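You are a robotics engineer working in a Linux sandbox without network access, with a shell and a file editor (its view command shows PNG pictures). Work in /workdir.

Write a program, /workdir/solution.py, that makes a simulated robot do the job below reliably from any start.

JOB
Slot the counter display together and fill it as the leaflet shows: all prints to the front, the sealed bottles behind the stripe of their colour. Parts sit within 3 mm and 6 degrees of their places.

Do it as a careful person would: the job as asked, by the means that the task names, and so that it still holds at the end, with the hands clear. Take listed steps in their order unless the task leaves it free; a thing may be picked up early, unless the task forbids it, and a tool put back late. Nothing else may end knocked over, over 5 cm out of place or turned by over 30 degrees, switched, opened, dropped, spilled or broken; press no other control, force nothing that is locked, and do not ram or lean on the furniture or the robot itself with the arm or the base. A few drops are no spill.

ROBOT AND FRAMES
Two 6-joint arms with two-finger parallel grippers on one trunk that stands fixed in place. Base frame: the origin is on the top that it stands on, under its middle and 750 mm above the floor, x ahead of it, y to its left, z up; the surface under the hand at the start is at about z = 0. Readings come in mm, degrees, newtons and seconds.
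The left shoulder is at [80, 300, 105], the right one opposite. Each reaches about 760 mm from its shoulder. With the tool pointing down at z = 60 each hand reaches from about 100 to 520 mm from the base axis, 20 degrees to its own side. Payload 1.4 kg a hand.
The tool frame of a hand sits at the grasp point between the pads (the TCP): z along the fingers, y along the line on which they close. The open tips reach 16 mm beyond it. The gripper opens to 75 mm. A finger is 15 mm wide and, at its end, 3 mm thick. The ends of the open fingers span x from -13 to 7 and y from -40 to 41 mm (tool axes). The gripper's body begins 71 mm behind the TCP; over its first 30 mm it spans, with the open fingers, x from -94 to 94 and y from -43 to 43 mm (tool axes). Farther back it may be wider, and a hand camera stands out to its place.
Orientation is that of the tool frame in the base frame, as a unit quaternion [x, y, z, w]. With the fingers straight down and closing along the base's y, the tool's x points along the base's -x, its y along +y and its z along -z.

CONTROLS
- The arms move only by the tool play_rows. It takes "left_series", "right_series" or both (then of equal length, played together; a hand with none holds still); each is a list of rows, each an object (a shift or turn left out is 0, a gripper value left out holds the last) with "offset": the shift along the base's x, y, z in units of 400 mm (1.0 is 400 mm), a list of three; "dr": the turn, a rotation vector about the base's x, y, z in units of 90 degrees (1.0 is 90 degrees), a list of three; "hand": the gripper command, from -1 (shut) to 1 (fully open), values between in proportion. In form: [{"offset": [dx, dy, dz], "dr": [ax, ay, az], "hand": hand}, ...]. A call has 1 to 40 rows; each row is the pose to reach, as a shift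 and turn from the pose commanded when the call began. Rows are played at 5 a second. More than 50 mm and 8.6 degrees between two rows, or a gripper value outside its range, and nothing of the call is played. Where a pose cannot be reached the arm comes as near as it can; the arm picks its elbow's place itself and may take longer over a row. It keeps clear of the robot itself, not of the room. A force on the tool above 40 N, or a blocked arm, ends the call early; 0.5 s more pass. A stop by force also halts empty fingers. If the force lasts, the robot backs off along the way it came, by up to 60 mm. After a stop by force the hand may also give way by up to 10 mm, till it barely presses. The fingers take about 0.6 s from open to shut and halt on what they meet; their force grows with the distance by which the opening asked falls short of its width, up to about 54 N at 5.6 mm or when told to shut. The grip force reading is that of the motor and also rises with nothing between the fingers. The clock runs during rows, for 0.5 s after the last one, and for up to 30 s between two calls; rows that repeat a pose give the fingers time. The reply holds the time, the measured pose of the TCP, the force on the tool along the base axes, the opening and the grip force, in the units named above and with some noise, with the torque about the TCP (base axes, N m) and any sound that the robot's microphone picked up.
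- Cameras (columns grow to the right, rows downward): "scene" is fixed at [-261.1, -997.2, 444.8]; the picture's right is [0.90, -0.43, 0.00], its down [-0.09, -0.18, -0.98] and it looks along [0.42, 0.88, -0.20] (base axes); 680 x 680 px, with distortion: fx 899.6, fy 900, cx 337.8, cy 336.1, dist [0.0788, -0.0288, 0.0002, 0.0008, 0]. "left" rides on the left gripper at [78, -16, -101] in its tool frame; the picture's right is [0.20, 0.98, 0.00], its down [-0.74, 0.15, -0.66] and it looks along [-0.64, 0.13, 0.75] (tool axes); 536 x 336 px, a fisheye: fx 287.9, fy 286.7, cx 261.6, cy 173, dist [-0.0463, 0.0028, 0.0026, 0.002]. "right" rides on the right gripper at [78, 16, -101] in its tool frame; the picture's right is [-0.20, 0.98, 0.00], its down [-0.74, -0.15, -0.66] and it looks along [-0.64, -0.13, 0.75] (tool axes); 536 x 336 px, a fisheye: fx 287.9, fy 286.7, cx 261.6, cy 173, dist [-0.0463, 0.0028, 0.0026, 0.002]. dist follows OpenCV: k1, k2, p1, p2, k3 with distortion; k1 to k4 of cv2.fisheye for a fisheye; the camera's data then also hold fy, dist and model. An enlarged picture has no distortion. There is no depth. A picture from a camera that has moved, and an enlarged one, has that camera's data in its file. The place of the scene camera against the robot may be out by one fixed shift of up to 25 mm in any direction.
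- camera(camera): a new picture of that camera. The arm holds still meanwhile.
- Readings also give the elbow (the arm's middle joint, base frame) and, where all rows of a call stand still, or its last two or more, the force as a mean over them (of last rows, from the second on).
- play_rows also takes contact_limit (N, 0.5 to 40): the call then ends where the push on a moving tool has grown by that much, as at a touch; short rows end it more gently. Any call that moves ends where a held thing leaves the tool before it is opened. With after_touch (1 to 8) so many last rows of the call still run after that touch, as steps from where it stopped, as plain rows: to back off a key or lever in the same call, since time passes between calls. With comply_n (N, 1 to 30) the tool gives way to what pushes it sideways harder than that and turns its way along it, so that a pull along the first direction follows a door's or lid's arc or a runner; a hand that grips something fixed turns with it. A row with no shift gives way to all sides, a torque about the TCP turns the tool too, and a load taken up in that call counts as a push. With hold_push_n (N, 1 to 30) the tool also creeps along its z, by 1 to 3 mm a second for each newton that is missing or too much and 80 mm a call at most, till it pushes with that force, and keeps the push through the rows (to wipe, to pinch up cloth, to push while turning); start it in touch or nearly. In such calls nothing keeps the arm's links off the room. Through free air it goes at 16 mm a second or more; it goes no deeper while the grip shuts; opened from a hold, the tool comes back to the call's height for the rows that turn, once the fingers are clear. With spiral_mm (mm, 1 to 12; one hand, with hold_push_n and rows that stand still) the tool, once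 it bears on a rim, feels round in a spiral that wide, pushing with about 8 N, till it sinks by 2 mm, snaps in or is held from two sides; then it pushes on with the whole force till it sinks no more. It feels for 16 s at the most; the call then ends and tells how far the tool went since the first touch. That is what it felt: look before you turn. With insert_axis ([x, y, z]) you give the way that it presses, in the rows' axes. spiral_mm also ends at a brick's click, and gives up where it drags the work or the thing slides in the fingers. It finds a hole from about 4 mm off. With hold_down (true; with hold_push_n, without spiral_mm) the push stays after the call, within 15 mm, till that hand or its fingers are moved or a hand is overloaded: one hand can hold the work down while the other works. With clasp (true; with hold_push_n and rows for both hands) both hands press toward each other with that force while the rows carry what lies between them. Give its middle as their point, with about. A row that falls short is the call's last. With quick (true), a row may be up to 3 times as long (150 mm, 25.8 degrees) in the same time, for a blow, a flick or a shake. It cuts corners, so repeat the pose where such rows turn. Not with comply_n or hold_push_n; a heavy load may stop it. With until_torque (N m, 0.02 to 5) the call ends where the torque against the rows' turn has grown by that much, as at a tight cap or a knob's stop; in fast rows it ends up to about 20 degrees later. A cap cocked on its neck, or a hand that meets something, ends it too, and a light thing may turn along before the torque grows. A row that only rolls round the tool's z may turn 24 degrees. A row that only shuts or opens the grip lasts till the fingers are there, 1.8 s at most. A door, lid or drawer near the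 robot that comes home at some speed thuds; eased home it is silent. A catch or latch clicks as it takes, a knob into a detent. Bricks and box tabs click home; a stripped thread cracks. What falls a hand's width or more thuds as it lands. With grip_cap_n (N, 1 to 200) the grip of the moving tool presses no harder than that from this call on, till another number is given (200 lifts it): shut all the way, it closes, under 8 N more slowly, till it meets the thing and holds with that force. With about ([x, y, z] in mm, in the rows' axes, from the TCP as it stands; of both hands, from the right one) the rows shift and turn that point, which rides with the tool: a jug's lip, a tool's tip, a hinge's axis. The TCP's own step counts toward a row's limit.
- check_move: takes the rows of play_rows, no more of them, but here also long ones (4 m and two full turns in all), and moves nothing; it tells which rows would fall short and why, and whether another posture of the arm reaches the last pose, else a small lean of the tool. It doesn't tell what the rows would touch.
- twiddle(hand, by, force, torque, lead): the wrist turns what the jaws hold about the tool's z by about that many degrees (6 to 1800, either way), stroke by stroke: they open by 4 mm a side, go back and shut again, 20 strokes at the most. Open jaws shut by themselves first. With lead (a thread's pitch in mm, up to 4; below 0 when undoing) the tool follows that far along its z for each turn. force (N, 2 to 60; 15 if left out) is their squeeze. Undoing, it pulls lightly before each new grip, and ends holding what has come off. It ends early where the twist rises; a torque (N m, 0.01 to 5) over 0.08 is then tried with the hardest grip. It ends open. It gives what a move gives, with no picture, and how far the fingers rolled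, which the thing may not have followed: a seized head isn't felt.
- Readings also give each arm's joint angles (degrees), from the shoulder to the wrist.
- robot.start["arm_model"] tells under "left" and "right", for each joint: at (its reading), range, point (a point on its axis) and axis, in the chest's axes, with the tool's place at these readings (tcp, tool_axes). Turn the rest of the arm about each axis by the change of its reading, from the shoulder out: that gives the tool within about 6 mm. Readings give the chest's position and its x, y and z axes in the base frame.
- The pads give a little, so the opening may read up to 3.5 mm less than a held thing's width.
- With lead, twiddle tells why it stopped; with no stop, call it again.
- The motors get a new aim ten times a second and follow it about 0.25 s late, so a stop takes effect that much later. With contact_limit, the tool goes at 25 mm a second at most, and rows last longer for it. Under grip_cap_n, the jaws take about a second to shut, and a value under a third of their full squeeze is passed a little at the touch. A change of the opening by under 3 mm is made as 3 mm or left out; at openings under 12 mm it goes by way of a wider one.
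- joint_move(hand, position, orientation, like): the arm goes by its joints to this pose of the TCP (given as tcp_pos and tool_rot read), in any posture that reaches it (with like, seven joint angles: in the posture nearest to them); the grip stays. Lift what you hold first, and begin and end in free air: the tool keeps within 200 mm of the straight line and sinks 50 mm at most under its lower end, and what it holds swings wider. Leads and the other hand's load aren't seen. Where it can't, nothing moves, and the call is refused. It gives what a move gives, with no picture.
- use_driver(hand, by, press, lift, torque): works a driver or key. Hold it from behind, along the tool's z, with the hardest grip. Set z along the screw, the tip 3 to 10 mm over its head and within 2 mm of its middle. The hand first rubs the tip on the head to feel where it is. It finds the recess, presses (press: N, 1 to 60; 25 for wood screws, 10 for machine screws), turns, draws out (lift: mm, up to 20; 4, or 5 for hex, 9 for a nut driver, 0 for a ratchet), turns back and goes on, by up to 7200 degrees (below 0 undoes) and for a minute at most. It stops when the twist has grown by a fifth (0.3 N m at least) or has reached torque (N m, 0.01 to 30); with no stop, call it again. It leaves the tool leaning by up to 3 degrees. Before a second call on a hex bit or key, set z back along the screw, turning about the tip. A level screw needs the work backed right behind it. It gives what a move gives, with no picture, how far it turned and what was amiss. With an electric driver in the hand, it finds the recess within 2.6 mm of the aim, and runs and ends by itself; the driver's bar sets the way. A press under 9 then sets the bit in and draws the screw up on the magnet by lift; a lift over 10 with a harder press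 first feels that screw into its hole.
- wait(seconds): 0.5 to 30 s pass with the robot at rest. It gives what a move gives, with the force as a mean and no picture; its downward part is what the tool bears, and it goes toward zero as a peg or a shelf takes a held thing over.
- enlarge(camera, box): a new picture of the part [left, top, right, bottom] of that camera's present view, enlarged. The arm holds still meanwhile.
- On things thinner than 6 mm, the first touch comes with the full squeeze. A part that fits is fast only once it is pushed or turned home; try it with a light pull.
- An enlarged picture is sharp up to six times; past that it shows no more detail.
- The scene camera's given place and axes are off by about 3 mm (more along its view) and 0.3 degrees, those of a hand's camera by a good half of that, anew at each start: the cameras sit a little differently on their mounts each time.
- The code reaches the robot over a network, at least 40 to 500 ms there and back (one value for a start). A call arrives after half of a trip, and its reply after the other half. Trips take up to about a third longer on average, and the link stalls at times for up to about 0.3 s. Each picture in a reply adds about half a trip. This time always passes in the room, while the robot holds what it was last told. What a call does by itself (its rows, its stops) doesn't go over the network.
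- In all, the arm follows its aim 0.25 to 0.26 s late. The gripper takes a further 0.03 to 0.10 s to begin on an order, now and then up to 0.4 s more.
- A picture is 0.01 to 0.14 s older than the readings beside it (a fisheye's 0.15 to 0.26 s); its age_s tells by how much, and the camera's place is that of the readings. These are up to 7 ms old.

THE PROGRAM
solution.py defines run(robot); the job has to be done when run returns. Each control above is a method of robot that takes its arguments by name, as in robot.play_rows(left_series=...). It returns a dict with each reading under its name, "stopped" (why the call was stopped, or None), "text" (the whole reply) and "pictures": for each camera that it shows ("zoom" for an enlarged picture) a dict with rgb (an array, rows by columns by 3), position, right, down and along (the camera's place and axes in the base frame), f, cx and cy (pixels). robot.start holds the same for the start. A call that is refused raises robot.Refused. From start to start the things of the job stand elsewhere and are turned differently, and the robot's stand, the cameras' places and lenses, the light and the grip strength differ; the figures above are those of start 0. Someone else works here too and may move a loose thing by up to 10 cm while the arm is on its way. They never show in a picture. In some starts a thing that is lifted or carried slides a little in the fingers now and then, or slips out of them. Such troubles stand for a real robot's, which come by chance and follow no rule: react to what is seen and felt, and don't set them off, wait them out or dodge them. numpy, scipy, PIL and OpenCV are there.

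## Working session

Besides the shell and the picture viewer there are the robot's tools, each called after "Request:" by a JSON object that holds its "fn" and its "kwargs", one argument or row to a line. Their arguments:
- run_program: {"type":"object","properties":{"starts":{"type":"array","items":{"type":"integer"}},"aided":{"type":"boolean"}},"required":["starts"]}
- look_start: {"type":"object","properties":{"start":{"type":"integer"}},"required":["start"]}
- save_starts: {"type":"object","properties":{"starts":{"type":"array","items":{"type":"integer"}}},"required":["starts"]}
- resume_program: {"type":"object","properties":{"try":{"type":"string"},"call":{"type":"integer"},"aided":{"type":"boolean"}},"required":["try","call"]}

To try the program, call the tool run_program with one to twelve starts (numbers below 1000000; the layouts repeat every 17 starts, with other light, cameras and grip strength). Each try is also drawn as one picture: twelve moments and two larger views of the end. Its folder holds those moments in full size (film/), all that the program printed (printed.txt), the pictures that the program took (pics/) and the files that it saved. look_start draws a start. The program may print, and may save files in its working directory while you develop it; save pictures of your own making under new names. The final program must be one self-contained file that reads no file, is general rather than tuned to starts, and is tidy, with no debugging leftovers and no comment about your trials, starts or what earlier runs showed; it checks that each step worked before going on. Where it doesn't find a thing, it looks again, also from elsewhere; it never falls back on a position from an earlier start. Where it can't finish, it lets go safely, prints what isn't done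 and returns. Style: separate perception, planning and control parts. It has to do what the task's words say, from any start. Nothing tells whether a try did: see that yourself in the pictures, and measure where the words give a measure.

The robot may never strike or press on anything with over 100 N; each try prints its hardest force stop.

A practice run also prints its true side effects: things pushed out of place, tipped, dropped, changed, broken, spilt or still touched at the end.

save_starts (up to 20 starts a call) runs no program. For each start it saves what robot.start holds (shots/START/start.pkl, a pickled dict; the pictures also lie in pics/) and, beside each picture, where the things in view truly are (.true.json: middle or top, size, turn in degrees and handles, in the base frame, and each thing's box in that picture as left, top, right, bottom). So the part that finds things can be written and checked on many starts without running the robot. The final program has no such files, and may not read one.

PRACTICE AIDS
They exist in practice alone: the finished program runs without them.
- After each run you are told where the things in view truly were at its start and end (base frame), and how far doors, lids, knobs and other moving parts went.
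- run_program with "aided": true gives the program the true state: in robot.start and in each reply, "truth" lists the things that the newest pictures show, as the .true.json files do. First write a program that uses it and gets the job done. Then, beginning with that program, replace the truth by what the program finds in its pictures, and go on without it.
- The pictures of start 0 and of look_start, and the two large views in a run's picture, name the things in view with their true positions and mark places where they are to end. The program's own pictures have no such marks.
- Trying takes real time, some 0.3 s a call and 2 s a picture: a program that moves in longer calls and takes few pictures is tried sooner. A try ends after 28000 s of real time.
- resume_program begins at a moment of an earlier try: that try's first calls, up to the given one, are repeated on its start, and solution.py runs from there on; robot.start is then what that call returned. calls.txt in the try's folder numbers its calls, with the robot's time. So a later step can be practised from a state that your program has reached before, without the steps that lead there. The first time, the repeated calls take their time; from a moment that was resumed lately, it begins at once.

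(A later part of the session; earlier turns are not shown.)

```bash
cd /workdir; cat src/3_view.py src/4_edges.py
```

```text
# ======================================================================================
# Perception
# ======================================================================================

class View:
    """One picture with its lens. Points are given in the camera's frame: right, down, along."""

    def __init__(self, picture):
        self.rgb = np.asarray(picture["rgb"], np.float32)
        self.height, self.width = self.rgb.shape[:2]
        self.focal = np.array([picture["f"], picture.get("fy", picture["f"])], float)
        self.centre = np.array([picture["cx"], picture["cy"]], float)
        self.model = picture.get("model") if "dist" in picture else None
        self.dist = np.asarray(picture.get("dist", ()), float)
        axes = np.column_stack([picture["right"], picture["down"], picture["along"]])
        self.read_pose = pose(Rotation.from_matrix(axes).as_matrix(), picture["position"])
        self.pose = self.read_pose
        self.smooth = cv2.GaussianBlur(self.rgb, (0, 0), 0.7)

    def project(self, points):
        x, y, z = np.moveaxis(np.asarray(points, float), -1, 0)
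        if self.model == "fisheye":
            radius = np.maximum(np.hypot(x, y), 1e-9)
            angle = np.arctan2(radius, z)
            bent = np.minimum(angle, 1.3) ** 2
            scale = angle * (1 + bent * np.polyval(self.dist[::-1], bent)) / radius
            x, y = x * scale, y * scale
        else:
            z = np.maximum(z, 1e-3)
            x, y = x / z, y / z
            if self.model is not None:
                k1, k2, p1, p2, k3 = self.dist
                r2 = np.minimum(x * x + y * y, 2.0)
                scale = 1 + r2 * (k1 + r2 * (k2 + r2 * k3))
                x, y = (x * scale + 2 * p1 * x * y + p2 * (r2 + 2 * x * x),
                        y * scale + p1 * (r2 + 2 * y * y) + 2 * p2 * x * y)
        return np.stack([x, y], -1) * self.focal + self.centre

    def contains(self, pixels, margin=2.0):
        return np.all((pixels >= margin) & (pixels <= np.array([self.width, self.height]) - 1 - margin), axis=-1)

    def sample(self, pixels, image=None):
        """Colours at an array (rows, columns, 2) of pixel places."""
        pixels = np.clip(pixels, -10, 5000).astype(np.float32)
        return cv2.remap(self.smooth if image is None else image, pixels[..., 0], pixels[..., 1],
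                         cv2.INTER_LINEAR, borderMode=cv2.BORDER_REPLICATE)


    def find_steps(self, pixels, normals, colours, either_way, reach):
        """Along each normal: where, near the pixel, the picture gains most of the colour; and how much."""
        if len(pixels) == 0:
            return np.zeros(0), np.zeros(0)
        offsets = np.arange(-np.ceil(reach) - 1, np.ceil(reach) + 1.1, 0.5)
        line = pixels[:, None] + offsets[None, :, None] * normals[:, None]
        along = (normals[:, ::-1] * (-1, 1))[:, None]
        profile = sum(self.sample(line + k * along) for k in (-1.2, 0.0, 1.2)) / 3
        rise = np.einsum("nsc,nc->ns", profile[:, 2:] - profile[:, :-2], colours)
        rise = np.where(either_way[:, None], np.abs(rise), rise)
        before, top, after, offsets = rise[:, :-2], rise[:, 1:-1], rise[:, 2:], offsets[2:-2]
        peaks = np.where((top >= before) & (top > after), top, 0)
        best = np.arange(len(pixels)), np.argmax(peaks * np.exp(-0.7 * (offsets / reach) ** 2), axis=1)
        bend = np.maximum(2 * top[best] - before[best] - after[best], 1e-6)
        return offsets[best[1]] + np.clip(0.25 * (after[best] - before[best]) / bend, -0.25, 0.25), peaks[best]


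class Edges:
    """Edge points of a shape, paired with the places where a picture shows them."""

    def __init__(self, view, shape, placed, scenery, reach):
        """Looks within reach pixels of where the edges are expected, with the shape so placed before the camera."""
        self.view = view
        points, across, crease, faces_eye = shape.outline(inverse(placed)[:3, 3])
        seen = apply(placed, points)
        index = np.flatnonzero(faces_eye & (seen[:, 2] > 20) & view.contains(view.project(seen), 3))
        seen, outward = seen[index], across[index] @ placed[:3, :3].T
        pixels, distance = view.project(seen), np.linalg.norm(seen, axis=1)

        gap = (0.5 * shape.radii[index, None] + 0.5) * outward
        inside, outside = trace(unit(seen - gap), scenery), trace(unit(seen + gap), scenery)
        own = shape.planes[shape.owners[index]]
        clear = np.ones(len(index), bool)
        for side, (depth, _, _) in zip((-1, 1), (inside, outside)):
            met = apply(inverse(placed), unit(seen + side * gap) * np.minimum(depth, 1e4)[:, None])
            on_own = np.max(np.einsum("nfk,nk->nf", own[..., :3], met) + own[..., 3], axis=1) < 0.2
            clear &= (depth > distance - 4) | on_own
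        alike = np.abs(outside[1] - inside[1]).max(axis=1) < 1
        contrast = np.where(alike[:, None], inside[1], outside[1] * outside[2][:, None] - inside[1] * inside[2][:, None])
        step = view.project(seen + 0.2 * shape.tangents[index] @ placed[:3, :3].T) - pixels
        length = np.linalg.norm(step, axis=1) / 0.2 * distance / view.focal[0]
        normals = unit(step)[:, ::-1] * (-1, 1)
        normals *= np.sign(np.sum((view.project(seen + 0.2 * outward) - pixels) * normals, 1))[:, None]
        trust = np.where(alike, 0.35, 1.0) * np.minimum(length, 1.0) ** 0.5
        keep = clear & (length > 0.1) & np.where(alike, crease[index] | (inside[2] != outside[2]),
                                                 np.linalg.norm(contrast, axis=1) > 15)

        self.points, self.normals, self.trust = points[index[keep]], normals[keep], trust[keep]
        place, strength = view.find_steps(pixels[keep], self.normals, unit(contrast[keep]), alike[keep], reach)
        self.pixels = pixels[keep] + place[:, None] * self.normals
        self.weights = self.trust * np.clip((strength - 2) / 8, 0, 1)

    def errors(self, placed):
        """How far, in pixels, each point misses its edge."""
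        return np.sum((self.view.project(apply(placed, self.points)) - self.pixels) * self.normals, 1)

    def equations(self, placed, scale):
        """Normal equations for a small move of the shape along its own axes; errors beyond scale count little."""
        errors = self.errors(placed)
        slope = np.column_stack([self.errors(placed @ shift(*axis * 0.01)) - errors for axis in (X, Y, Z)]) / 0.01
        slope = np.hstack([slope, np.radians(np.cross(self.points, slope))])
        weight = (self.weights / (1 + (errors / scale) ** 2) / (2 * scale)) ** 2
        return slope.T @ (slope * weight[:, None]), slope.T @ (weight * errors)

    def agreement(self, placed, within):
        """The share of the expected edges that the picture shows in their places."""
        good = (np.abs(self.errors(placed)) < within) & (self.weights > 0)
        return np.sum(good * self.trust ** 2) / (np.sum(self.trust ** 2) + 3)


def trace(directions, scenery):
    """Distance, expected colour and shade along rays from the camera, among (shape, pose) pairs."""
    distance = np.full(len(directions), np.inf)
    colour, shade = np.tile(np.array(TABLE, float), (len(directions), 1)), np.ones(len(directions))
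    for shape, placed in scenery:
        origin, rays = inverse(placed)[:3, 3], directions @ placed[:3, :3]
        near = np.flatnonzero(np.linalg.norm(np.cross(shape.middle - origin, rays), axis=1) < shape.extent)
        if len(near):
            reach, solid, normal = shape.cast(origin, rays[near])
            nearer = reach < distance[near]
            near = near[nearer]
            distance[near], colour[near] = reach[nearer], shape.colours[solid[nearer]]
            shade[near] = np.where(normal[nearer, 2] > 0.5, 1.0, 0.7)
    return distance, colour, shade


def fit(view, things, others, reaches):
    """Moves the things, within their play, till their edges lie on the picture's; others only hide them.

    Reaches are in degrees of view. Returns how well each thing agrees with the picture.
    """
    eye = inverse(view.pose)
    placed = {thing: eye @ thing.pose for thing in things}
    fixed = [(other.shape, eye @ other.pose) for other in others]
    index = {thing: slice(6 * k, 6 * k + 6) for k, thing in enumerate(things)}

    def frame(thing):
        if thing.carrier in placed:
            return placed[thing.carrier]
        return eye if thing.carrier is None else eye @ thing.carrier.pose

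    for reach in reaches:
        reach = max(np.radians(reach) * view.focal[0], 2.0)
        scenery = fixed + [(thing.shape, placed[thing]) for thing in things]
        edges = {thing: Edges(view, thing.shape, placed[thing], scenery, reach) for thing in things}
        for _ in range(3):
            normal, right = np.zeros((6 * len(things),) * 2), np.zeros(6 * len(things))
            for thing in things:
                own = index[thing]
                matrix, vector = edges[thing].equations(placed[thing], max(0.5, reach / 3.5))
                slope = np.zeros((6, len(right)))
                slope[:, own] = np.eye(6)
                if thing.carrier in placed:
                    slope[:, index[thing.carrier]] = -carried_motion(thing.home)
                slope /= thing.play[:, None]
                stray = six_of(inverse(frame(thing) @ thing.home) @ placed[thing]) / thing.play
                normal += slope.T @ slope
                right += slope.T @ stray
                normal[own, own] += matrix
                right[own] += vector
            step = -np.linalg.solve(normal, right)
            placed = {thing: placed[thing] @ small_pose(step[index[thing]]) for thing in things}
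    for thing in things:
        thing.offset = inverse(frame(thing)) @ placed[thing]
    within = max(0.8, np.radians(0.1) * view.focal[0])
    return {thing: edges[thing].agreement(placed[thing], within) for thing in things}


def carried_motion(offset):
    """The matrix that turns a small move of a carrier into that of a thing at this offset on it."""
    back = offset[:3, :3].T
    matrix = np.zeros((6, 6))
    matrix[:3, :3] = matrix[3:, 3:] = back
    matrix[:3, 3:] = back @ np.radians(np.cross(np.eye(3), offset[:3, 3])).T
    return matrix


def search(view, things, others, xs, ys, yaws):
    """Finds where on the table the first thing, with those that it carries, looks most like the picture."""
    eye, root = inverse(view.pose), things[0]
    parts = [(thing.shape, inverse(root.pose) @ thing.pose) for thing in things]
    hiding = [(other.shape, eye @ other.pose) for other in others]
    low, high = root.shape.corners.min(axis=0) - 12, root.shape.corners.max(axis=0) + 12
    spacing = np.sqrt(np.prod((high - low)[:2]) / 1400)
    ground = np.mgrid[low[0]:high[0]:spacing, low[1]:high[1]:spacing, 0:1].reshape(3, -1).T
    ground[:, :2] += np.random.default_rng(0).uniform(-0.5, 0.5, (len(ground), 2)) * spacing

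    def best_near(x, y, yaw, span, step):
        placed = eye @ flat_pose(x, y, yaw)
        points = apply(placed, ground)
        rays = unit(points)
        depth, colour, shade = trace(rays, [(shape, placed @ offset) for shape, offset in parts])
        points = np.where(np.isfinite(depth)[:, None], rays * np.minimum(depth, 1e4)[:, None], points)
        shown = np.isinf(trace(rays, hiding)[0]) & view.contains(view.project(points)) & (points[:, 2] > 20)
        if shown.mean() < 0.3:
            return -1.0, x, y, yaw
        moves = np.mgrid[-span:span + 0.1:step, -span:span + 0.1:step, 0:1].reshape(3, -1).T
        found = np.sqrt(view.sample(view.project(points[shown] + (moves @ eye[:3, :3].T)[:, None])))
        wanted = np.sqrt(colour * shade[:, None])[shown]
        found = unit((found - found.mean(axis=1, keepdims=True)).reshape(len(moves), -1))
        scores = found @ unit((wanted - wanted.mean(axis=0)).ravel()) * min(1.0, shown.mean() / 0.6) ** 0.5
        return (scores.max(), *(moves[scores.argmax(), :2] + (x, y)), yaw)

    coarse = sorted((best_near(x, y, yaw, 20, 8) for x in np.arange(xs[0] + 20, xs[1] + 20, 48)
                     for y in np.arange(ys[0] + 20, ys[1] + 20, 48) for yaw in yaws), reverse=True)
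    score, x, y, yaw = max(best_near(x, y, yaw + more, 6, 2) for _, x, y, yaw in coarse[:4] for more in range(-6, 7, 2))
    return flat_pose(x, y, yaw), score
```

```bash
cd /workdir; cat src/6_kin.py src/7_arm.py src/8_job.py
```

```text
# ======================================================================================
# Planning
# ======================================================================================

JOINTS = [0, 1, 3, 4, 5, 6]


class Kinematics:
    """An arm's joints, and how its true tool and camera lie against their readings."""

    SPREADS = np.r_[[2.0] * 6, 0.3, 0.3, 1.0, 1.0, [1.7] * 3, [0.2] * 3]    # joint zeros, bending, camera mount

    def __init__(self, start, side):
        model, chest = start["arm_model"][side], np.round(start["chest position"])
        self.rest, self.limits = np.array(model["at"])[JOINTS], np.array(model["range"])[JOINTS]
        self.points, self.axes = np.array(model["point"])[JOINTS] + chest, unit(np.array(model["axis"])[JOINTS])
        self.tool = pose(Rotation.from_matrix(np.transpose(model["tool_axes"])).as_matrix(), model["tcp"] + chest)
        self.errors = np.zeros(len(self.SPREADS))

    def chain(self, angles):
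        """The tool's pose, and a point and the direction of each joint's axis."""
        link, points, axes = np.eye(4), [], []
        for point, axis, angle in zip(self.points, self.axes, angles - self.rest):
            points.append(apply(link, point))
            axes.append(link[:3, :3] @ axis)
            rotation = turn(axis * angle)
            link = link @ pose(rotation, point - rotation @ point)
        return link @ self.tool, np.array(points), np.array(axes)

    def forward(self, angles):
        return self.chain(angles)[0]

    def jacobian(self, angles):
        tool, points, axes = self.chain(angles)
        return tool, np.vstack([np.radians(np.cross(axes, tool[:3, 3] - points)).T, axes.T])

    def solve(self, goal, angles):
        """The readings at which the tool truly is at the goal or, where a limit forbids that, leans least from it."""
        low, high = self.limits[:, 0] + (2.5, 2.5, 30, 2.5, 2.5, 2.5), self.limits[:, 1] - 2.5
        angles, weights = np.clip(angles, low, high), np.array([1, 1, 1, 0.1, 0.1, 0.1])
        misreading = self.misreading(angles)
        for _ in range(40):
            tool, slope = self.jacobian(angles + misreading)
            error, slope = difference(goal, tool) * weights, slope * weights[:, None]
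            step = np.linalg.lstsq(slope, error, rcond=None)[0]
            held = (angles >= high) & (step > 0) | (angles <= low) & (step < 0)
            if held.any():
                step = np.linalg.lstsq(slope * ~held, error, rcond=None)[0]
            longest = np.abs(step).max()
            angles = np.clip(angles + step * 12 / max(longest, 12), low, high)
            if longest < 0.02:
                break
            if longest > 0.5:
                misreading = self.misreading(angles)
        return angles

    def reached(self, goal, angles):
        """The true pose that the tool takes when it is sent to the goal."""
        angles = self.solve(goal, angles)
        return self.forward(angles + self.misreading(angles))

    def weight_torques(self, angles):
        tool, points, axes = self.chain(angles)
        centres = np.array([points[1:3].mean(axis=0), points[2:4].mean(axis=0), points[4], points[5],
                            apply(tool, (-10, 0, -95))])
        weights = np.outer([1.4, 1.0, 0.45, 0.4, 0.65], -9.8e-3 * Z)
        return np.array([np.cross(centres[k - 1:] - points[k], weights[k - 1:]).sum(axis=0) @ axes[k] for k in range(1, 5)])

    def misreading(self, angles):
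        """True joint angles less the read ones."""
        return self.errors[:6] + np.r_[0, self.errors[6:10] * self.weight_torques(angles), 0]

    def true_tool(self, angles, read):
        return self.forward(angles + self.misreading(angles)) @ inverse(self.forward(angles)) @ read

    def true_camera(self, angles, read):
        return self.true_tool(angles, read) @ small_pose(self.errors[10:])


def calibrate(kinematics, sightings, known=()):
    """Fits the arm's errors so that the things seen stand level on the table, each in one place.

    A sighting holds the joint angles, the camera's read pose, a thing, and that thing's pose before the camera.
    The places of the known things are kept; those of the others are fitted too.
    """
    free = list(dict.fromkeys(thing for _, _, thing, _ in sightings if thing not in known))
    count = len(kinematics.SPREADS)

    def residuals(x):
        kinematics.errors = x[:count]
        for thing, place in zip(free, x[count:].reshape(-1, 3)):
            thing.home = thing.offset = flat_pose(*place)
        misses = [difference(thing.pose @ inverse(seen), kinematics.true_camera(angles, read))
                  for angles, read, thing, seen in sightings]
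        return np.r_[np.ravel(np.array(misses) / (1, 1, 1, 0.3, 0.3, 0.3)), x[:count] / kinematics.SPREADS]

    start = np.concatenate([kinematics.errors] + [(*thing.pose[:2, 3], yaw_of(thing.pose)) for thing in free])
    return residuals(least_squares(residuals, start, loss="soft_l1", f_scale=2.0, max_nfev=12).x)[:-count]


# ======================================================================================
# Control
# ======================================================================================

class Trouble(Exception):
    """A step could not be done."""


class Arm:
    """One arm with its gripper and camera. All poses given to it and read from it are true ones."""

    FRICTION = np.array([0.25, 0.4, 0.5, 0.38, 0.28, 0.3])     # degrees by which a joint stops short of its aim
    BACKLASH = np.array([0.15, 0, 0, 0, 0, 0.07])              # degrees by which a link trails its motor

    def __init__(self, robot, side):
        self.robot, self.side = robot, side
        self.kinematics = Kinematics(robot.start, side)
        self.lens = View(robot.start["pictures"][side])
        self.camera, self.fingers = Thing("camera", None), Thing("gripper", None)
        self.aim = self.read_pose(robot.start)                   # the pose last commanded, as it would be read
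        self.mount = inverse(self.aim) @ self.lens.read_pose
        self.angles = np.array(robot.start[side + "_joint angles"])[JOINTS]
        self.sag = np.zeros(6)                                   # by how much each joint's aim has to lead at rest
        self.take(robot.start)

    @property
    def tool(self):
        return self.fingers.pose

    def read_pose(self, reply):
        return pose(Rotation.from_quat(reply[self.side + "_tool_rot"]).as_matrix(), reply[self.side + "_tcp_pos"])

    def take(self, reply):
        """Takes in the readings of a reply."""
        self.motors = np.array(reply[self.side + "_joint angles"])[JOINTS]
        self.angles = np.clip(self.angles, self.motors - self.BACKLASH, self.motors + self.BACKLASH)
        self.opening = reply[self.side + "_opening"]
        self.fingers.shape = gripper_shape(self.opening)
        self.locate(self.read_pose(reply) @ self.mount)

    def locate(self, read_camera):
        kinematics = self.kinematics
        self.read_camera = kinematics.forward(self.angles) @ inverse(kinematics.forward(self.motors)) @ read_camera
        self.camera.offset = kinematics.true_camera(self.angles, self.read_camera)
        self.fingers.offset = kinematics.true_tool(self.angles, self.read_camera @ inverse(self.mount))

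    def look(self, points=None):
        """A picture: the whole view, or an enlarged part of it that holds the given points."""
        if points is None:
            picture = self.robot.camera(camera=self.side)["pictures"][self.side]
        else:
            size = np.array([self.lens.width, self.lens.height])
            pixels = np.clip(self.lens.project(apply(inverse(self.camera.pose), points)), 0, size)
            side = int(np.clip(np.ptp(pixels, axis=0).max() + 24, 100, size.min()))
            corner = np.clip((pixels.min(axis=0) + pixels.max(axis=0) - side) / 2, 0, size - side).astype(int)
            picture = self.robot.enlarge(camera=self.side, box=np.r_[corner, corner + side].tolist())["pictures"]["zoom"]
        view = View(picture)
        self.locate(view.read_pose)
        view.pose = self.camera.pose
        return view

    def play(self, aims, opening=None, **options):
        """Commands the poses, one a row. Returns whether they were played to the end."""
        for first in range(0, len(aims), 40):
            part = aims[first:first + 40]
            rows = [{"offset": list(six[:3] / 400), "dr": list(six[3:] / 90)}
                    for six in (difference(aim, self.aim) for aim in part)]
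            if opening is not None:
                rows[0]["hand"] = float(np.clip(opening / 37.5 - 1, -1, 1))
            reply = self.robot.play_rows(**{self.side + "_series": rows}, **options)
            self.take(reply)
            self.aim = self.read_pose(reply) if reply["stopped"] else part[-1]
            if reply["stopped"]:
                return False
        return True

    def move(self, *goals, step=35.0, opening=None, **options):
        """Goes through the goals along straight lines, by about step a row, each joint led against its friction."""
        kinematics = self.kinematics
        offset = inverse(self.tool) @ kinematics.forward(self.angles + kinematics.misreading(self.angles))
        aims, last, angles, lead = [self.aim], self.tool, self.angles, np.zeros(6)
        for goal in goals:
            six = difference(goal, last)
            count = int(np.ceil(max(np.linalg.norm(six[:3]) / step, np.linalg.norm(six[3:]) / 6.5, 0.01)))
            for k in range(1, count + 1):
                before, angles = angles, kinematics.solve(moved(last, six * k / count) @ offset, angles)
                lead = np.clip(lead + (angles - before) / 0.2, -1, 1)
                aim = kinematics.forward(angles + self.sag + lead * (self.FRICTION + self.BACKLASH))
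                aims += rows_between(aims[-1], aim)
            last = goal
        self.angles = angles - lead
        return self.play(aims[1:] + aims[-1:], opening, **options)

    def correct(self, goal, within=0.7, tries=1):
        """Moves again while the tool is off the goal that it was sent to, and learns the sag from the miss."""
        for _ in range(tries):
            six = difference(goal, self.tool)
            if max(np.linalg.norm(six[:3]), 1.5 * np.linalg.norm(six[3:])) < within:
                return
            self.learn(goal)
            self.move(goal)

    def learn(self, goal):
        miss = np.linalg.solve(self.kinematics.jacobian(self.angles)[1], difference(goal, self.tool))
        self.sag = np.clip(self.sag + 0.6 * np.clip(miss, -0.8, 0.8), -1, 1)

    def grip(self, opening, **options):
        return self.play([self.aim] * 2, opening, **options)


def rows_between(start, end):
    """Poses from start to end, no farther apart than a row may go."""
    six = difference(end, start)
    count = int(np.ceil(max(np.linalg.norm(six[:3]) / 48, np.linalg.norm(six[3:]) / 8.3, 0.01)))
    return [moved(start, six * k / count) for k in range(1, count + 1)]


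class Job:
    def __init__(self, robot):
        self.left, self.right = Arm(robot, "left"), Arm(robot, "right")
        self.base, self.rack, self.boards = Thing("base", base_shape()), Thing("rack", rack_shape()), kit()
        for board in self.boards.values():
            board.put(self.rack, board.in_rack, (2, 0.3, 0.1, 1.5, 0.1, 0.3))

    def on(self, carrier):
        """A thing and the boards that it carries."""
        return [carrier] + [board for board in self.boards.values() if board.carrier is carrier]

    def observe(self, arm, things, points=None, reaches=(1.2, 0.7, 0.4, 0.25, 0.2), view=None):
        view = view or arm.look(points)
        others = [arm.fingers] + [t for t in self.on(arm.camera)[1:] + self.on(self.base) + self.on(self.rack)
                                  if t not in things]
        for thing in things:
            if thing.carrier is None:
                thing.home = thing.offset
        return view, fit(view, things, others, reaches)

    def survey(self, arm, stations, known=()):
        sightings = []
        for count, station in enumerate(stations):
            arm.move(arm.within_reach(station), opening=75 if count == 0 else 10)
            view = arm.look()
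            for root, area in ((self.base, ((200, 390), (140, 380))), (self.rack, ((280, 420), (-40, 160)))):
                things = self.on(root)
                if count == 0 and not known:
                    root.offset, score = search(view, things, [arm.fingers], *area, (-14, 0, 14))
                    print('search', root.name, six_of(root.pose), score)
                before = root.offset
                root.play = np.array((20, 20, 20, 5, 5, 5) if count < 2 else (4, 4, 4, 1, 1, 1), float)
                _, quality = self.observe(arm, things, view=view, reaches=(2.5, 2, 1.5, 1, 0.7, 0.4, 0.25, 0.2)[0 if count < 2 else 3:])
                print(count, view.call, root.name, six_of(root.pose), np.array(list(quality.values())))
                if quality[root] > 0.45:
                    sightings.append((arm.angles, view.read_pose, root, inverse(view.pose) @ root.pose))
                root.offset = before
                res = calibrate(arm.kinematics, sightings, known)
                arm.locate(view.read_pose); view.pose = arm.camera.pose
        print(arm.kinematics.errors); print(res.reshape(-1, 6) * (1, 1, 1, .3, .3, .3))
        print(six_of(self.base.pose), six_of(self.rack.pose))

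    def pick_board(self, arm, board, grasp):
        spot = flat_pose(board.offset[0, 3], board.offset[1, 3], -90, RACK_FLOOR)
        goal = lambda up: shift(z=up) @ flat_pose(*self.rack.pose[:2, 3], yaw_of(self.rack.pose), self.rack.pose[2, 3]) @ spot @ grasp
        arm.move(arm.within_reach(goal(55)), opening=24)
        view, q = self.observe(arm, self.on(self.rack))
        print('pick look', view.call, six_of(self.rack.pose), six_of(board.offset), q[self.rack], q[board])
        arm.move(goal(10), goal(0), step=20)
        arm.settle(goal(0), within=1.2)
        view, q = self.observe(arm, self.on(self.rack))
        print('at grasp', view.call, difference(goal(0), arm.tool), q[self.rack], q[board], arm.lag)
        arm.settle(goal(0), within=1.2)
        arm.grip(0)
        board.home = board.offset
        board.play = np.array((0.3, 1, 0.2, 2, 0.2, 1))
        view, q = self.observe(arm, self.on(self.rack))
        print('gripped', view.call, arm.opening, arm.force, six_of(self.rack.pose), q[self.rack], q[board], six_of(inverse(arm.tool) @ board.pose))
        board.put(arm.camera, inverse(arm.camera.pose) @ board.pose, (0.3, 0.4, 0.3, 0.5, 0.3, 0.5))
        arm.move(goal(25), step=8, rest=0)
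        print('lifted', arm.force, difference(goal(25), arm.tool))
        arm.move(arm.within_reach(goal(58)), arm.within_reach(shift(-20, 100, 10) @ goal(58)))
```

```bash
cd /workdir; cat dev/hooks.py dev/lib.py dev/e6.py
```

```text
# ---------------- development hooks (not part of the final program) ----------------
import pickle, traceback, time as _time
np.set_printoptions(precision=2, suppress=True, linewidth=200)
LOG = []
class Recorder:
    def __init__(s, robot, first=0):
        s._r = robot; s.start = robot.start; s.Refused = robot.Refused; s.n = first
        LOG.append(('start', s.n, {}, s._strip(robot.start)))
    def _strip(s, r):
        r = dict(r); r['pictures'] = {k: {a: b for a, b in v.items() if a != 'rgb'} for k, v in r.get('pictures', {}).items()}; return r
    def __getattr__(s, name):
        def call(**kw):
            s.n += 1
            r = getattr(s._r, name)(**kw)
            for p in r.get('pictures', {}).values(): p['call'] = s.n
            LOG.append((name, s.n, kw, s._strip(r)))
            if r.get('stopped'): print('  STOPPED', s.n, r['stopped'], r['text'][:300])
            if 'sound' in r: print('  SOUND', s.n, r['sound'])
            return r
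        return call
_view_init = View.__init__
def _vi(s, picture):
    _view_init(s, picture); s.call = picture.get('call', 0)
View.__init__ = _vi
def _state(t):
    return dict(name=t.name, pose=t.pose, home=t.home, offset=t.offset, play=t.play, carrier=None if t.carrier is None else t.carrier.name,
                opening=2 * (np.abs(t.shape.solids[1].corners[:, 1]).max() - 27.5) if t.name == 'gripper' else None)
_fit = fit
def fit(view, things, others, reaches):
    before = [_state(t) for t in things]
    q = _fit(view, things, others, reaches)
    LOG.append(('fit', view.call, dict(camera=view.pose, before=before, after=[_state(t) for t in things], others=[_state(t) for t in others], reaches=reaches), {t.name: v for t, v in q.items()}))
    return q
_run = run
def run(robot):
    global ROBOT
    ROBOT = Recorder(robot)
    try: _run(ROBOT)
    except Exception: print(traceback.format_exc())
    pickle.dump(LOG, open('log.pkl', 'wb'))
import glob,os,sys,json,pickle
def load_src(g, upto='9'):
    for f in sorted(glob.glob('/workdir/src/*.py')):
        if os.path.basename(f)[0]<=upto: exec(compile(open(f).read(),f,'exec'),g)
load_src(globals())
sys.path.append('/workdir'); from mont import mont
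np.set_printoptions(precision=2,suppress=True,linewidth=200)
def rundir(r): return sorted(glob.glob(f'/workdir/runs/{r}'))[-1]
def log_of(r): return pickle.load(open(rundir(r)+'/log.pkl','rb'))
_PM={}
def pic_of(r,n,log=None):
    if r not in _PM:
        fs=[f for f in sorted(glob.glob(rundir(r)+'/pics/*.png'),key=lambda f:int(os.path.basename(f).split('_')[0])) if not os.path.basename(f).startswith('000')]
        ns=[e[1] for e in log_of(r) if e[0] in('camera','enlarge')]
        _PM[r]=dict(zip(ns,fs[-len(ns):]))
    f=_PM[r][n]; d=json.load(open(f[:-4]+'.json')); d['rgb']=cv2.imread(f)[...,::-1].copy(); return d
def bright(v,sc=1):
    im=np.clip(255*(v.rgb[...,::-1]/255)**.7,0,255).astype(np.uint8)
    return cv2.resize(im,None,fx=sc,fy=sc,interpolation=cv2.INTER_CUBIC)
def dots(im,px,col,sc=1,r=4):
    for a,c in zip(px,col if isinstance(col,list) else [col]*len(px)):
        if np.all(np.abs(a)<5000): cv2.circle(im,tuple(((a+.5)*sc*4-2).astype(int)),r,c,-1,cv2.LINE_AA,2)
_S={}
def shape_of(s):
    if not _S:
        _S.update({k:b.shape for k,b in kit().items()}); _S['base']=base_shape(); _S['rack']=rack_shape()
    if s['name']=='gripper': return gripper_shape(s['opening'])
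    if s['name'] not in _S: _S[s['name']]=bottle_shape(s['name'].split()[0])
    return _S[s['name']]
def rebuild(states,others):
    T={}
    for s in states:
        t=Thing(s['name'],shape_of(s)); t.home,t.offset,t.play=s['home'],s['offset'],s['play']; T[s['name']+str(len(T))]=(t,s)
    for t,s in T.values():
        if s['carrier']:
            c=[u for u,q in T.values() if q['name']==s['carrier']]
            if c: t.carrier=c[0]
            else: t.carrier=Thing(s['carrier'],None); t.carrier.offset=s['pose']@inverse(s['offset'])
    O=[]
    for s in others:
        t=Thing(s['name'],shape_of(s)); t.offset=s['pose']; O.append(t)
    return [t for t,s in T.values()],O
def overlay(v,things,others,sc=1):
    im=bright(v,sc); eye=inverse(v.pose); scn=[(t.shape,eye@t.pose) for t in things+others]
    for t in things:
        e=Edges(v,t.shape,eye@t.pose,scn,max(2,np.radians(.25)*v.focal[0])); er=e.errors(eye@t.pose); w=max(0.8,np.radians(.1)*v.focal[0])
        dots(im,v.project(apply(eye@t.pose,e.points)),[(0,255,0) if abs(a)<w and b>0 else (0,0,255) for a,b in zip(er,e.weights)],sc,int(3+sc))
    return im
def fit_at(r,n,which='after',log=None):
    e=[e for e in (log or log_of(r)) if e[0]=='fit' and e[1]==n]; e=e[-1] if which=='after' else e[0]
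    v=View(pic_of(r,n)); v.pose=e[2]['camera']; return (v,*rebuild(e[2][which],e[2]['others']),e)
def plot(curves,xl,yl,title='',size=260,grid=.5):
    im=np.full((size,size,3),255,np.uint8); f=lambda x,y:np.c_[(np.array(x)-xl[0])/(xl[1]-xl[0])*size,(yl[1]-np.array(y))/(yl[1]-yl[0])*size].round().astype(np.int32)
    for g in np.arange(-100,100)*grid:
        for p in (f([g,g],yl),f(xl,[g,g])): cv2.polylines(im,[p],False,(150,)*3 if g==0 else (225,)*3)
    for (x,y),c in zip(curves,[(200,0,0),(0,0,200),(0,140,0),(0,140,200),(160,0,160),(0,0,0)]*9):
        p=f(x,y); cv2.polylines(im,[p],False,c,1,cv2.LINE_AA)
        for a in p: cv2.circle(im,tuple(a),2,c,-1)
    cv2.putText(im,title,(5,15),0,.5,(0,0,0)); cv2.rectangle(im,(0,0),(size-1,size-1),(0,0,0)); return im
if __name__=='__main__':
    r=sys.argv[1]; sc=float(sys.argv[2]); L=log_of(r); ims=[]
    for n in sys.argv[3:]:
        v,T,O,e=fit_at(r,int(n),log=L); im=overlay(v,T,O,sc); cv2.putText(im,n,(5,18),0,.6,(0,255,255),2); ims.append(im)
    mont('/workdir/v/a.png',ims,min(len(ims),max(1,int(1700//ims[0].shape[1]))),ims[0].shape[1])
def run(robot):
    job = Job(robot); self=job
    arm = left = job.left
    left.move(left.within_reach(pose(left.tool[:3, :3], (*left.tool[:2, 3], 170))))
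    job.survey(left, [tool_pose((290, 200, 170)), tool_pose((300, 300, 130), 0), tool_pose((300, 190, 150), -80), tool_pose((330, 230, 170), 0, 25), tool_pose((330, 130, 150), -90, 15)])
    board = job.boards["left side board"]
    job.pick_board(left, board, tool_pose((0, 0, 58)))
    held = lambda: inverse(arm.tool) @ board.pose
    seat = lambda: self.base.pose @ board.seat
    top = POST_TOP - FLOOR
    tool_for = lambda rel: seat() @ rel @ inverse(held())
    def state():
        T=inverse(seat())@board.pose
        return np.r_[apply(T,(-42,0,0))+(42,0,-top),apply(T,(42,0,0))-(42,0,top),six_of(T)[3]]
    def look(tag, zoom=True):
        pts = apply(seat(), [(x, y, z) for x in (-55, 55) for y in (-20, 20) for z in (0, 50)])
        view, q = self.observe(arm, self.on(self.base) + [board], pts if zoom else None)
        print('%-8s'%tag, view.call, state().round(1), 'base', six_of(self.base.pose)[[0,1,5]].round(1), 'held', six_of(held())[[0,2,4]].round(1), '%.2f %.2f' % (q[self.base], q[board]), arm.force)
    def want(z,x=0,y=0,pitch=0,roll=0):
        return tool_for(shift(x-42,y,top+z)@pose(turn(X*roll)@turn(-Y*pitch))@shift(42))
    arm.move(arm.within_reach(want(50)), want(12))
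    look('high', False); look('high')
    def hover(*a,**k):
        arm.lag*=0; arm.move(want(8,*a,**k),want(3,*a,**k),step=5); look('h0')
        arm.settle(want(3,*a,**k),within=.5,tries=2); look('hover')
    for y in (0.8,-0.8,1.2,-1.2,1.6):
        hover(2,y,3)
        arm.move(want(-12,2,y,3),step=2); look('down')
    for x,y in ((1,1.5),(-1.5,-1),(0,2)):
        hover(x,y,0)
        arm.move(want(-3,x,y),step=2)
        arm.play([arm.aim]*2,hold_push_n=6,spiral_mm=4); print(LOG[-1][3]['text'][:400]); look('spiral')
        G=want(15); r=robot.joint_move(hand='left',position=list(arm.read[:3,3]+(0,0,45)),orientation=list(Rotation.from_matrix(arm.read[:3,:3]).as_quat())) if 0 else None
        arm.aim=shift(z=-6)@arm.read; arm.move(want(25),step=6)
        G=arm.aim_for(want(20))[1]; arm.take(robot.joint_move(hand='left',position=list(G[:3,3]),orientation=list(Rotation.from_matrix(G[:3,:3]).as_quat()))); arm.aim=G
```

View /workdir/start0/pics/000_scene.png

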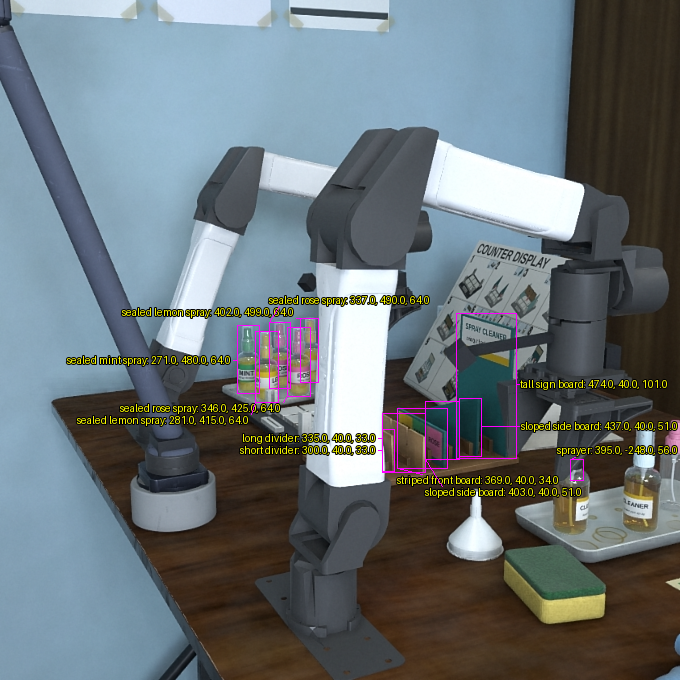

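```bash
cd /workdir; ls runs; ls runs/011_start0 runs/011_start0/pics | head -40; cat mont.py; python3 - <<'E'
import json
for s in range(17):
    import glob
    f=glob.glob(f'shots/{s}/pics/*scene*.true.json') or glob.glob(f'shots/{s}/*scene*.true.json')
    d=json.load(open(f[0]))
    print(s,[(t['name'].replace(' bottle','').replace('sealed ',''),[round(x) for x in t['centre']],round(t.get('yaw',0))) for t in d['things'] if 'bottle' in t['name'] or 'tray' in t['name']])
E
```

```text
002_start1
003_start2
004_start2
005_start2
005_start4
006_start1
006_start4
006_start8
007_start0
008_start0
009_start0
009_start2
009_start5
009_start8
010_start1
010_start3
011_start0
011_start2
runs/011_start0:
calls.txt
film
film.png
log.pkl
pics
printed.txt
solution.py

runs/011_start0/pics:
000_left.json
000_left.png
000_right.json
000_right.png
000_scene.json
000_scene.png
003_left.json
003_left.png
006_left.json
006_left.png
009_left.json
009_left.png
012_left.json
012_left.png
015_left.json
015_left.png
017_left.json
017_left.png
023_left.json
023_left.png
028_left.json
028_left.png
033_left.json
033_left.png
034_zoom.json
034_zoom.png
037_zoom.json
037_zoom.png
040_zoom.json
040_zoom.png
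import cv2,sys,numpy as np
def mont(out,files,cols,size=None):
    ims=[cv2.imread(f) if isinstance(f,str) else f for f in files]
    if size: ims=[cv2.resize(i,(size,int(size*i.shape[0]/i.shape[1])),interpolation=cv2.INTER_AREA if size<i.shape[1] else cv2.INTER_CUBIC) for i in ims]
    h=max(i.shape[0] for i in ims); w=max(i.shape[1] for i in ims)
    rows=(len(ims)+cols-1)//cols
    M=np.zeros((rows*h,cols*w,3),np.uint8)
    for k,i in enumerate(ims):
        M[k//cols*h:k//cols*h+i.shape[0],k%cols*w:k%cols*w+i.shape[1]]=i
    cv2.imwrite(out,M)
if __name__=='__main__':
    mont(sys.argv[1],sys.argv[4:],int(sys.argv[2]),int(sys.argv[3]) or None)
0 []
1 []
2 []
3 []
4 []
5 []
6 []
7 []
8 []
9 []
10 []
11 []
12 []
13 []
14 []
15 []
16 []
```

```bash
cd /workdir; ls shots/0 shots/0/pics; python3 - <<'E'
import json,glob
for s in range(17):
    T={}
    for f in glob.glob(f'shots/{s}/**/*.true.json',recursive=True):
        d=json.load(open(f))
        for t in d['things']:
            T[(t['name'],tuple(round(x) for x in t['centre']))]=t
    print(s,[(k[0].split()[1][0],*k[1],round(t.get('yaw',0))) for k,t in sorted(T.items()) if 'sealed' in k[0]])
    if s==0: print([t for k,t in T.items() if 'sealed' in k[0]][0]); print(sorted(set(k[0] for k in T)))
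E
cat runs/011_start0/printed.txt | head -50
```

```text
shots/0:
pics
start.pkl

shots/0/pics:
000_left.json
000_left.png
000_left.true.json
000_right.json
000_right.png
000_right.true.json
000_scene.json
000_scene.png
000_scene.true.json
0 [('l', 281, 415, 64, 158), ('l', 402, 499, 64, 8), ('m', 271, 480, 64, 58), ('m', 411, 434, 64, -152), ('r', 337, 490, 64, -102), ('r', 346, 425, 64, 108)]
{'name': 'sealed lemon spray', 'centre': [402.0, 499.0, 64.0], 'size': [39.0, 39.0, 120.0], 'yaw': 8.0, 'tilt': 0, 'foot_top_z': [4.0, 125.0], 'box': [443, 109, 524, 233]}
['black spray button', 'dust cap', 'long divider', 'sealed lemon spray', 'sealed mint spray', 'sealed rose spray', 'short divider', 'sloped side board', 'sprayer', 'striped front board', 'tall sign board']
1 [('l', 322, 411, 64, -25), ('l', 413, 478, 64, -5), ('m', 282, 489, 64, 45), ('m', 411, 326, 60, 114), ('r', 348, 483, 64, -115), ('r', 396, 405, 64, 89)]
2 [('l', 234, 447, 64, 158), ('l', 355, 531, 64, 8), ('m', 225, 512, 64, 58), ('m', 459, 425, 60, 144), ('r', 290, 522, 64, -102), ('r', 300, 457, 64, 108)]
3 [('l', 367, 481, 64, -2), ('l', 422, 325, 60, 22), ('m', 235, 486, 64, 48), ('m', 365, 415, 64, -162), ('r', 299, 418, 64, 98), ('r', 301, 484, 64, -112)]
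4 [('l', 266, 452, 64, 150), ('l', 398, 518, 64, 0), ('m', 266, 518, 64, 50), ('m', 457, 459, 60, 95), ('r', 332, 518, 64, -110), ('r', 382, 439, 64, 167)]
5 [('l', 281, 407, 64, 153), ('l', 409, 480, 64, 3), ('m', 277, 473, 64, 53), ('m', 413, 414, 64, -157), ('r', 343, 477, 64, -107), ('r', 448, 326, 60, -154)]
6 [('l', 300, 401, 64, 168), ('l', 406, 504, 64, 18), ('m', 280, 464, 64, 68), ('m', 426, 441, 64, -142), ('r', 343, 484, 64, -92), ('r', 363, 421, 64, 118)]
7 [('l', 276, 409, 64, 37), ('l', 369, 497, 64, 6), ('m', 238, 484, 64, 56), ('m', 376, 432, 64, -154), ('r', 303, 490, 64, -104), ('r', 441, 331, 60, 147)]
8 [('l', 240, 396, 64, 150), ('l', 372, 463, 64, 0), ('m', 240, 462, 64, 50), ('m', 461, 337, 60, 129), ('r', 306, 397, 64, 100), ('r', 306, 463, 64, -110)]
9 [('l', 266, 402, 64, 150), ('l', 398, 468, 64, 0), ('m', 266, 468, 64, 50), ('m', 457, 447, 60, 84), ('r', 332, 402, 64, 100), ('r', 332, 468, 64, -110)]
10 [('l', 255, 421, 64, -140), ('l', 379, 480, 64, -6), ('m', 247, 493, 64, 44), ('m', 461, 327, 60, -147), ('r', 313, 487, 64, -116), ('r', 378, 406, 64, 156)]
11 [('l', 280, 416, 64, 146), ('l', 416, 473, 64, -4), ('m', 284, 481, 64, 46), ('m', 411, 407, 64, -164), ('r', 345, 411, 64, 96), ('r', 350, 477, 64, -114)]
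12 [('l', 290, 408, 64, 156), ('l', 415, 487, 64, 6), ('m', 284, 474, 64, 56), ('m', 422, 421, 64, -154), ('r', 349, 481, 64, -104), ('r', 356, 415, 64, 106)]
13 [('l', 252, 417, 64, 147), ('l', 388, 476, 64, -3), ('m', 256, 483, 64, 47), ('m', 431, 331, 60, 128), ('r', 318, 414, 64, 97), ('r', 322, 480, 64, -113)]
14 [('l', 290, 419, 64, 141), ('l', 431, 462, 64, -9), ('m', 301, 484, 64, 41), ('m', 416, 339, 60, -77), ('r', 355, 408, 64, 91), ('r', 366, 473, 64, -119)]
15 [('l', 431, 494, 64, 4), ('l', 453, 335, 60, -35), ('m', 300, 485, 64, 54), ('m', 436, 428, 64, -156), ('r', 366, 489, 64, -106), ('r', 370, 424, 64, 104)]
16 [('l', 384, 482, 64, 0), ('l', 430, 334, 60, 18), ('m', 252, 482, 64, 50), ('m', 463, 453, 60, 174), ('r', 318, 416, 64, 100), ('r', 318, 482, 64, -110)]
search base [284. 248.   0.   0.   0.   2.] 0.910033910600392
0 3 base [282.36 248.45   3.57   1.75   3.85   1.68] [0.82]
search rack [352.  50.   0.   0.   0.   2.] 0.674979731311196
0 3 rack [349.66  51.41   3.89   0.13   0.37   1.9 ] [0.61 0.94 0.84 0.62 0.8  0.75 0.91 0.72 0.  ]
1 5 base [306.93 240.39  -1.35   0.78   0.03   1.36] [0.77]
1 5 rack [369.83  40.08  -2.25   0.17   0.27  -0.11] [0.63 0.72 0.69 0.56 0.49 0.44 0.91 0.65 0.55]
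2 7 base [308.87 236.88   0.43  -0.12   0.07  -0.48] [0.95]
2 7 rack [365.98  37.36   0.88  -0.36  -0.02  -0.53] [0.68 0.   0.56 0.   0.   0.57 0.   0.58 0.48]
3 9 base [309.68 240.14   0.81   0.19  -0.16  -0.04] [0.97]
3 9 rack [368.34  40.26  -0.    -0.13   0.25  -0.02] [0.61 0.92 0.74 0.8  0.63 0.   0.91 0.63 0.  ]
4 11 base [308.62 237.88   0.5   -0.16  -0.01  -0.2 ] [0.85]
4 11 rack [366.25  37.49   0.28  -0.57   0.11  -0.54] [0.79 0.85 0.77 0.47 0.64 0.74 0.75 0.61 0.66]
[-0.01 -0.68 -0.11 -3.99 -0.35 -1.97  0.04  0.08  0.19  0.15  0.8  -0.61 -0.64  0.05 -0.11 -0.1 ]
[[ 0.05 -0.21 -0.75  0.07 -0.03  0.11]
 [-0.02  0.03  0.27  0.29 -0.04  0.07]
 [ 0.34  0.17  0.2  -0.46  0.02 -0.1 ]
 [-0.4   0.16  0.75 -0.18 -0.23 -0.05]
 [-0.52 -0.14 -0.73 -0.13 -0.04  0.2 ]
 [ 0.83 -0.13  0.21  0.15  0.02  0.12]
 [ 0.23 -0.15 -0.15 -0.16  0.11 -0.27]
 [-0.47 -0.02 -0.28  0.09 -0.2  -0.3 ]
 [-0.11  0.34 -0.75  0.02  0.02  0.  ]
 [ 0.11 -0.04  1.12  0.46 -0.08  0.18]]
[308.26 239.17   0.     0.     0.    -0.2 ] [367.2   40.16   0.     0.     0.    -0.34]
pick look 13 [364.49  38.46   0.82  -0.24   0.45   0.  ] [ 51.03  -0.39   8.01   0.    -0.01 -90.01] 0.6476357325185348 0.8149233375123835
at grasp 18 [ 2.87 -0.52  4.89 -0.26 -0.37 -0.16] 0.6869368831496594 0.2811429990872707 [-0.21 -0.12  1.09 -0.56 -0.25  0.2 ]
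gripped 22 3.1 [-3.8  1.9 -0.3] [367.84  39.19   1.55  -0.43   0.16  -0.09] 0.662838911360038 0.2792331717849633 [ -1.49  -0.51  57.74  -0.6  179.51   0.01]
lifted [-4.1  3.8 -1.3] [-0.04 -1.49 23.77 -0.08 -0.1  -0.49]
high     26 [ 0.4  1.2 -5.2  0.4  0.4 -4.7 -0.4] base [308.  240.8   0.1] held [ -1.5  57.7 179.5] 0.89 0.72 [ 0.3 -0.6  2.2]
high     27 [ 0.3  0.6 -5.6  0.3  0.1 -5.3 -0.6] base [308.2 241.5  -0. ] held [ -1.5  57.7 179.5] 0.93 0.65 [ 0.3 -0.6  2.2]
h0       29 [  0.9   0.3 -15.2   0.9   0.4 -11.8  -0.4] base [308.1 241.6  -0.2] held [ -1.5  57.7 179.5] 0.91 0.67 [2.9 0.9 1.8]
hover    32 [ 0.1  0.6 -3.8 -0.   0.9  1.1 -0.1] base [308.  241.3  -0.3] held [ -1.5  57.7 179.6] 0.92 0.66 [3.  1.6 0.6]
down     34 [  1.1   0.4 -12.7   0.9   0.5  -7.3   0. ] base [308.1 241.2  -0.3] held [ -1.5  57.7 179.5] 0.90 0.66 [0.3 0.1 2.9]
h0       36 [  1.1   0.2 -13.7   0.9   0.3  -8.6   0.1] base [308.  240.7  -0.4] held [ -1.5  57.7 179.5] 0.91 0.67 [0.4 1.  0.9]
hover    39 [ 0.7 -0.4 -5.9  0.6 -0.4 -2.   0.1] base [307.8 241.2  -0.2] held [ -1.5  57.7 179.6] 0.91 0.68 [-2.2 -0.4 -0.9]
down     41 [  1.1  -0.4 -15.8   0.9  -0.4 -11.7   0.1] base [308.1 240.9  -0.2] held [ -1.5  57.7 179.5] 0.90 0.66 [-0.3  0.7  1.3]
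h0       43 [  0.5  -0.4 -15.4   0.4  -0.3 -11.5   0.1] base [307.8 241.6  -0.1] held [ -1.5  57.7 179.5] 0.91 0.68 [ 0.7 -0.6  0.5]
hover    46 [ 0.2  0.6 -4.7  0.   0.8  0.1 -0.3] base [307.5 242.1  -0.1] held [ -1.5  57.7 179.6] 0.91 0.67 [-2.8 -0.4 -2.2]
down     48 [  1.1   0.5 -14.3   0.9   0.5  -9.2  -0.4] base [308.3 242.2  -0.1] held [ -1.5  57.7 179.5] 0.90 0.68 [ 1.2 -1.9  1.3]
h0       50 [  1.   -0.3 -14.3   0.8   0.1  -9.3  -0.4] base [307.7 240.8  -0.4] held [ -1.5  57.7 179.5] 0.90 0.67 [0.8 0.8 2.1]
hover    53 [ 0.1 -0.4 -5.4 -0.  -0.4 -1.1  0.5] base [307.5 240.5  -0.3] held [ -1.5  57.7 179.6] 0.92 0.68 [-2.7  0.8 -2. ]
down     55 [  1.   -0.3 -15.5   0.9  -0.3 -11.3   0.8] base [308.1 240.2  -0.4] held [ -1.5  57.7 179.5] 0.90 0.68 [0.6 1.7 1.6]
h0       57 [  0.5   0.5 -15.2   0.4   0.4 -11.1   0.3] base [308.1 241.5  -0.1] held [ -1.5  57.7 179.5] 0.89 0.67 [ 1.9 -0.8  0. ]
hover    60 [ 0.1  0.6 -6.7  0.   0.6 -2.5 -0.3] base [307.5 242.1  -0.1] held [ -1.5  57.7 179.6] 0.91 0.68 [ 0.2 -1.3 -2. ]
down     62 [  1.    0.5 -13.8   0.9   0.5  -9.   -0.6] base [308.1 242.2  -0.1] held [ -1.5  57.7 179.5] 0.89 0.67 [ 1.5 -1.8  1.8]
h0       64 [  0.1   0.4 -13.2   0.1   0.4 -12.   -0.7] base [307.6 241.2  -0.3] held [ -1.5  57.7 179.5] 0.90 0.67 [-0.1  0.3  1.6]
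hover    67 [-0.   0.6 -5.5 -0.   0.6 -5.7  0.1] base [307.  241.6  -0.3] held [ -1.5  57.7 179.6] 0.93 0.69 [-4.2  0.2 -1. ]
time_s: 116.0
left_tcp_pos: [290.7, 307.8, 72.8]
left_tool_rot: [-0.015, 0.999, 0.017, -0.028]
```

```bash
cd /workdir; python3 mont.py v/a.png 3 536 runs/011_start0/pics/00[0369]_left.png runs/011_start0/pics/01[25]_left.png
```

```text
(no output)
```

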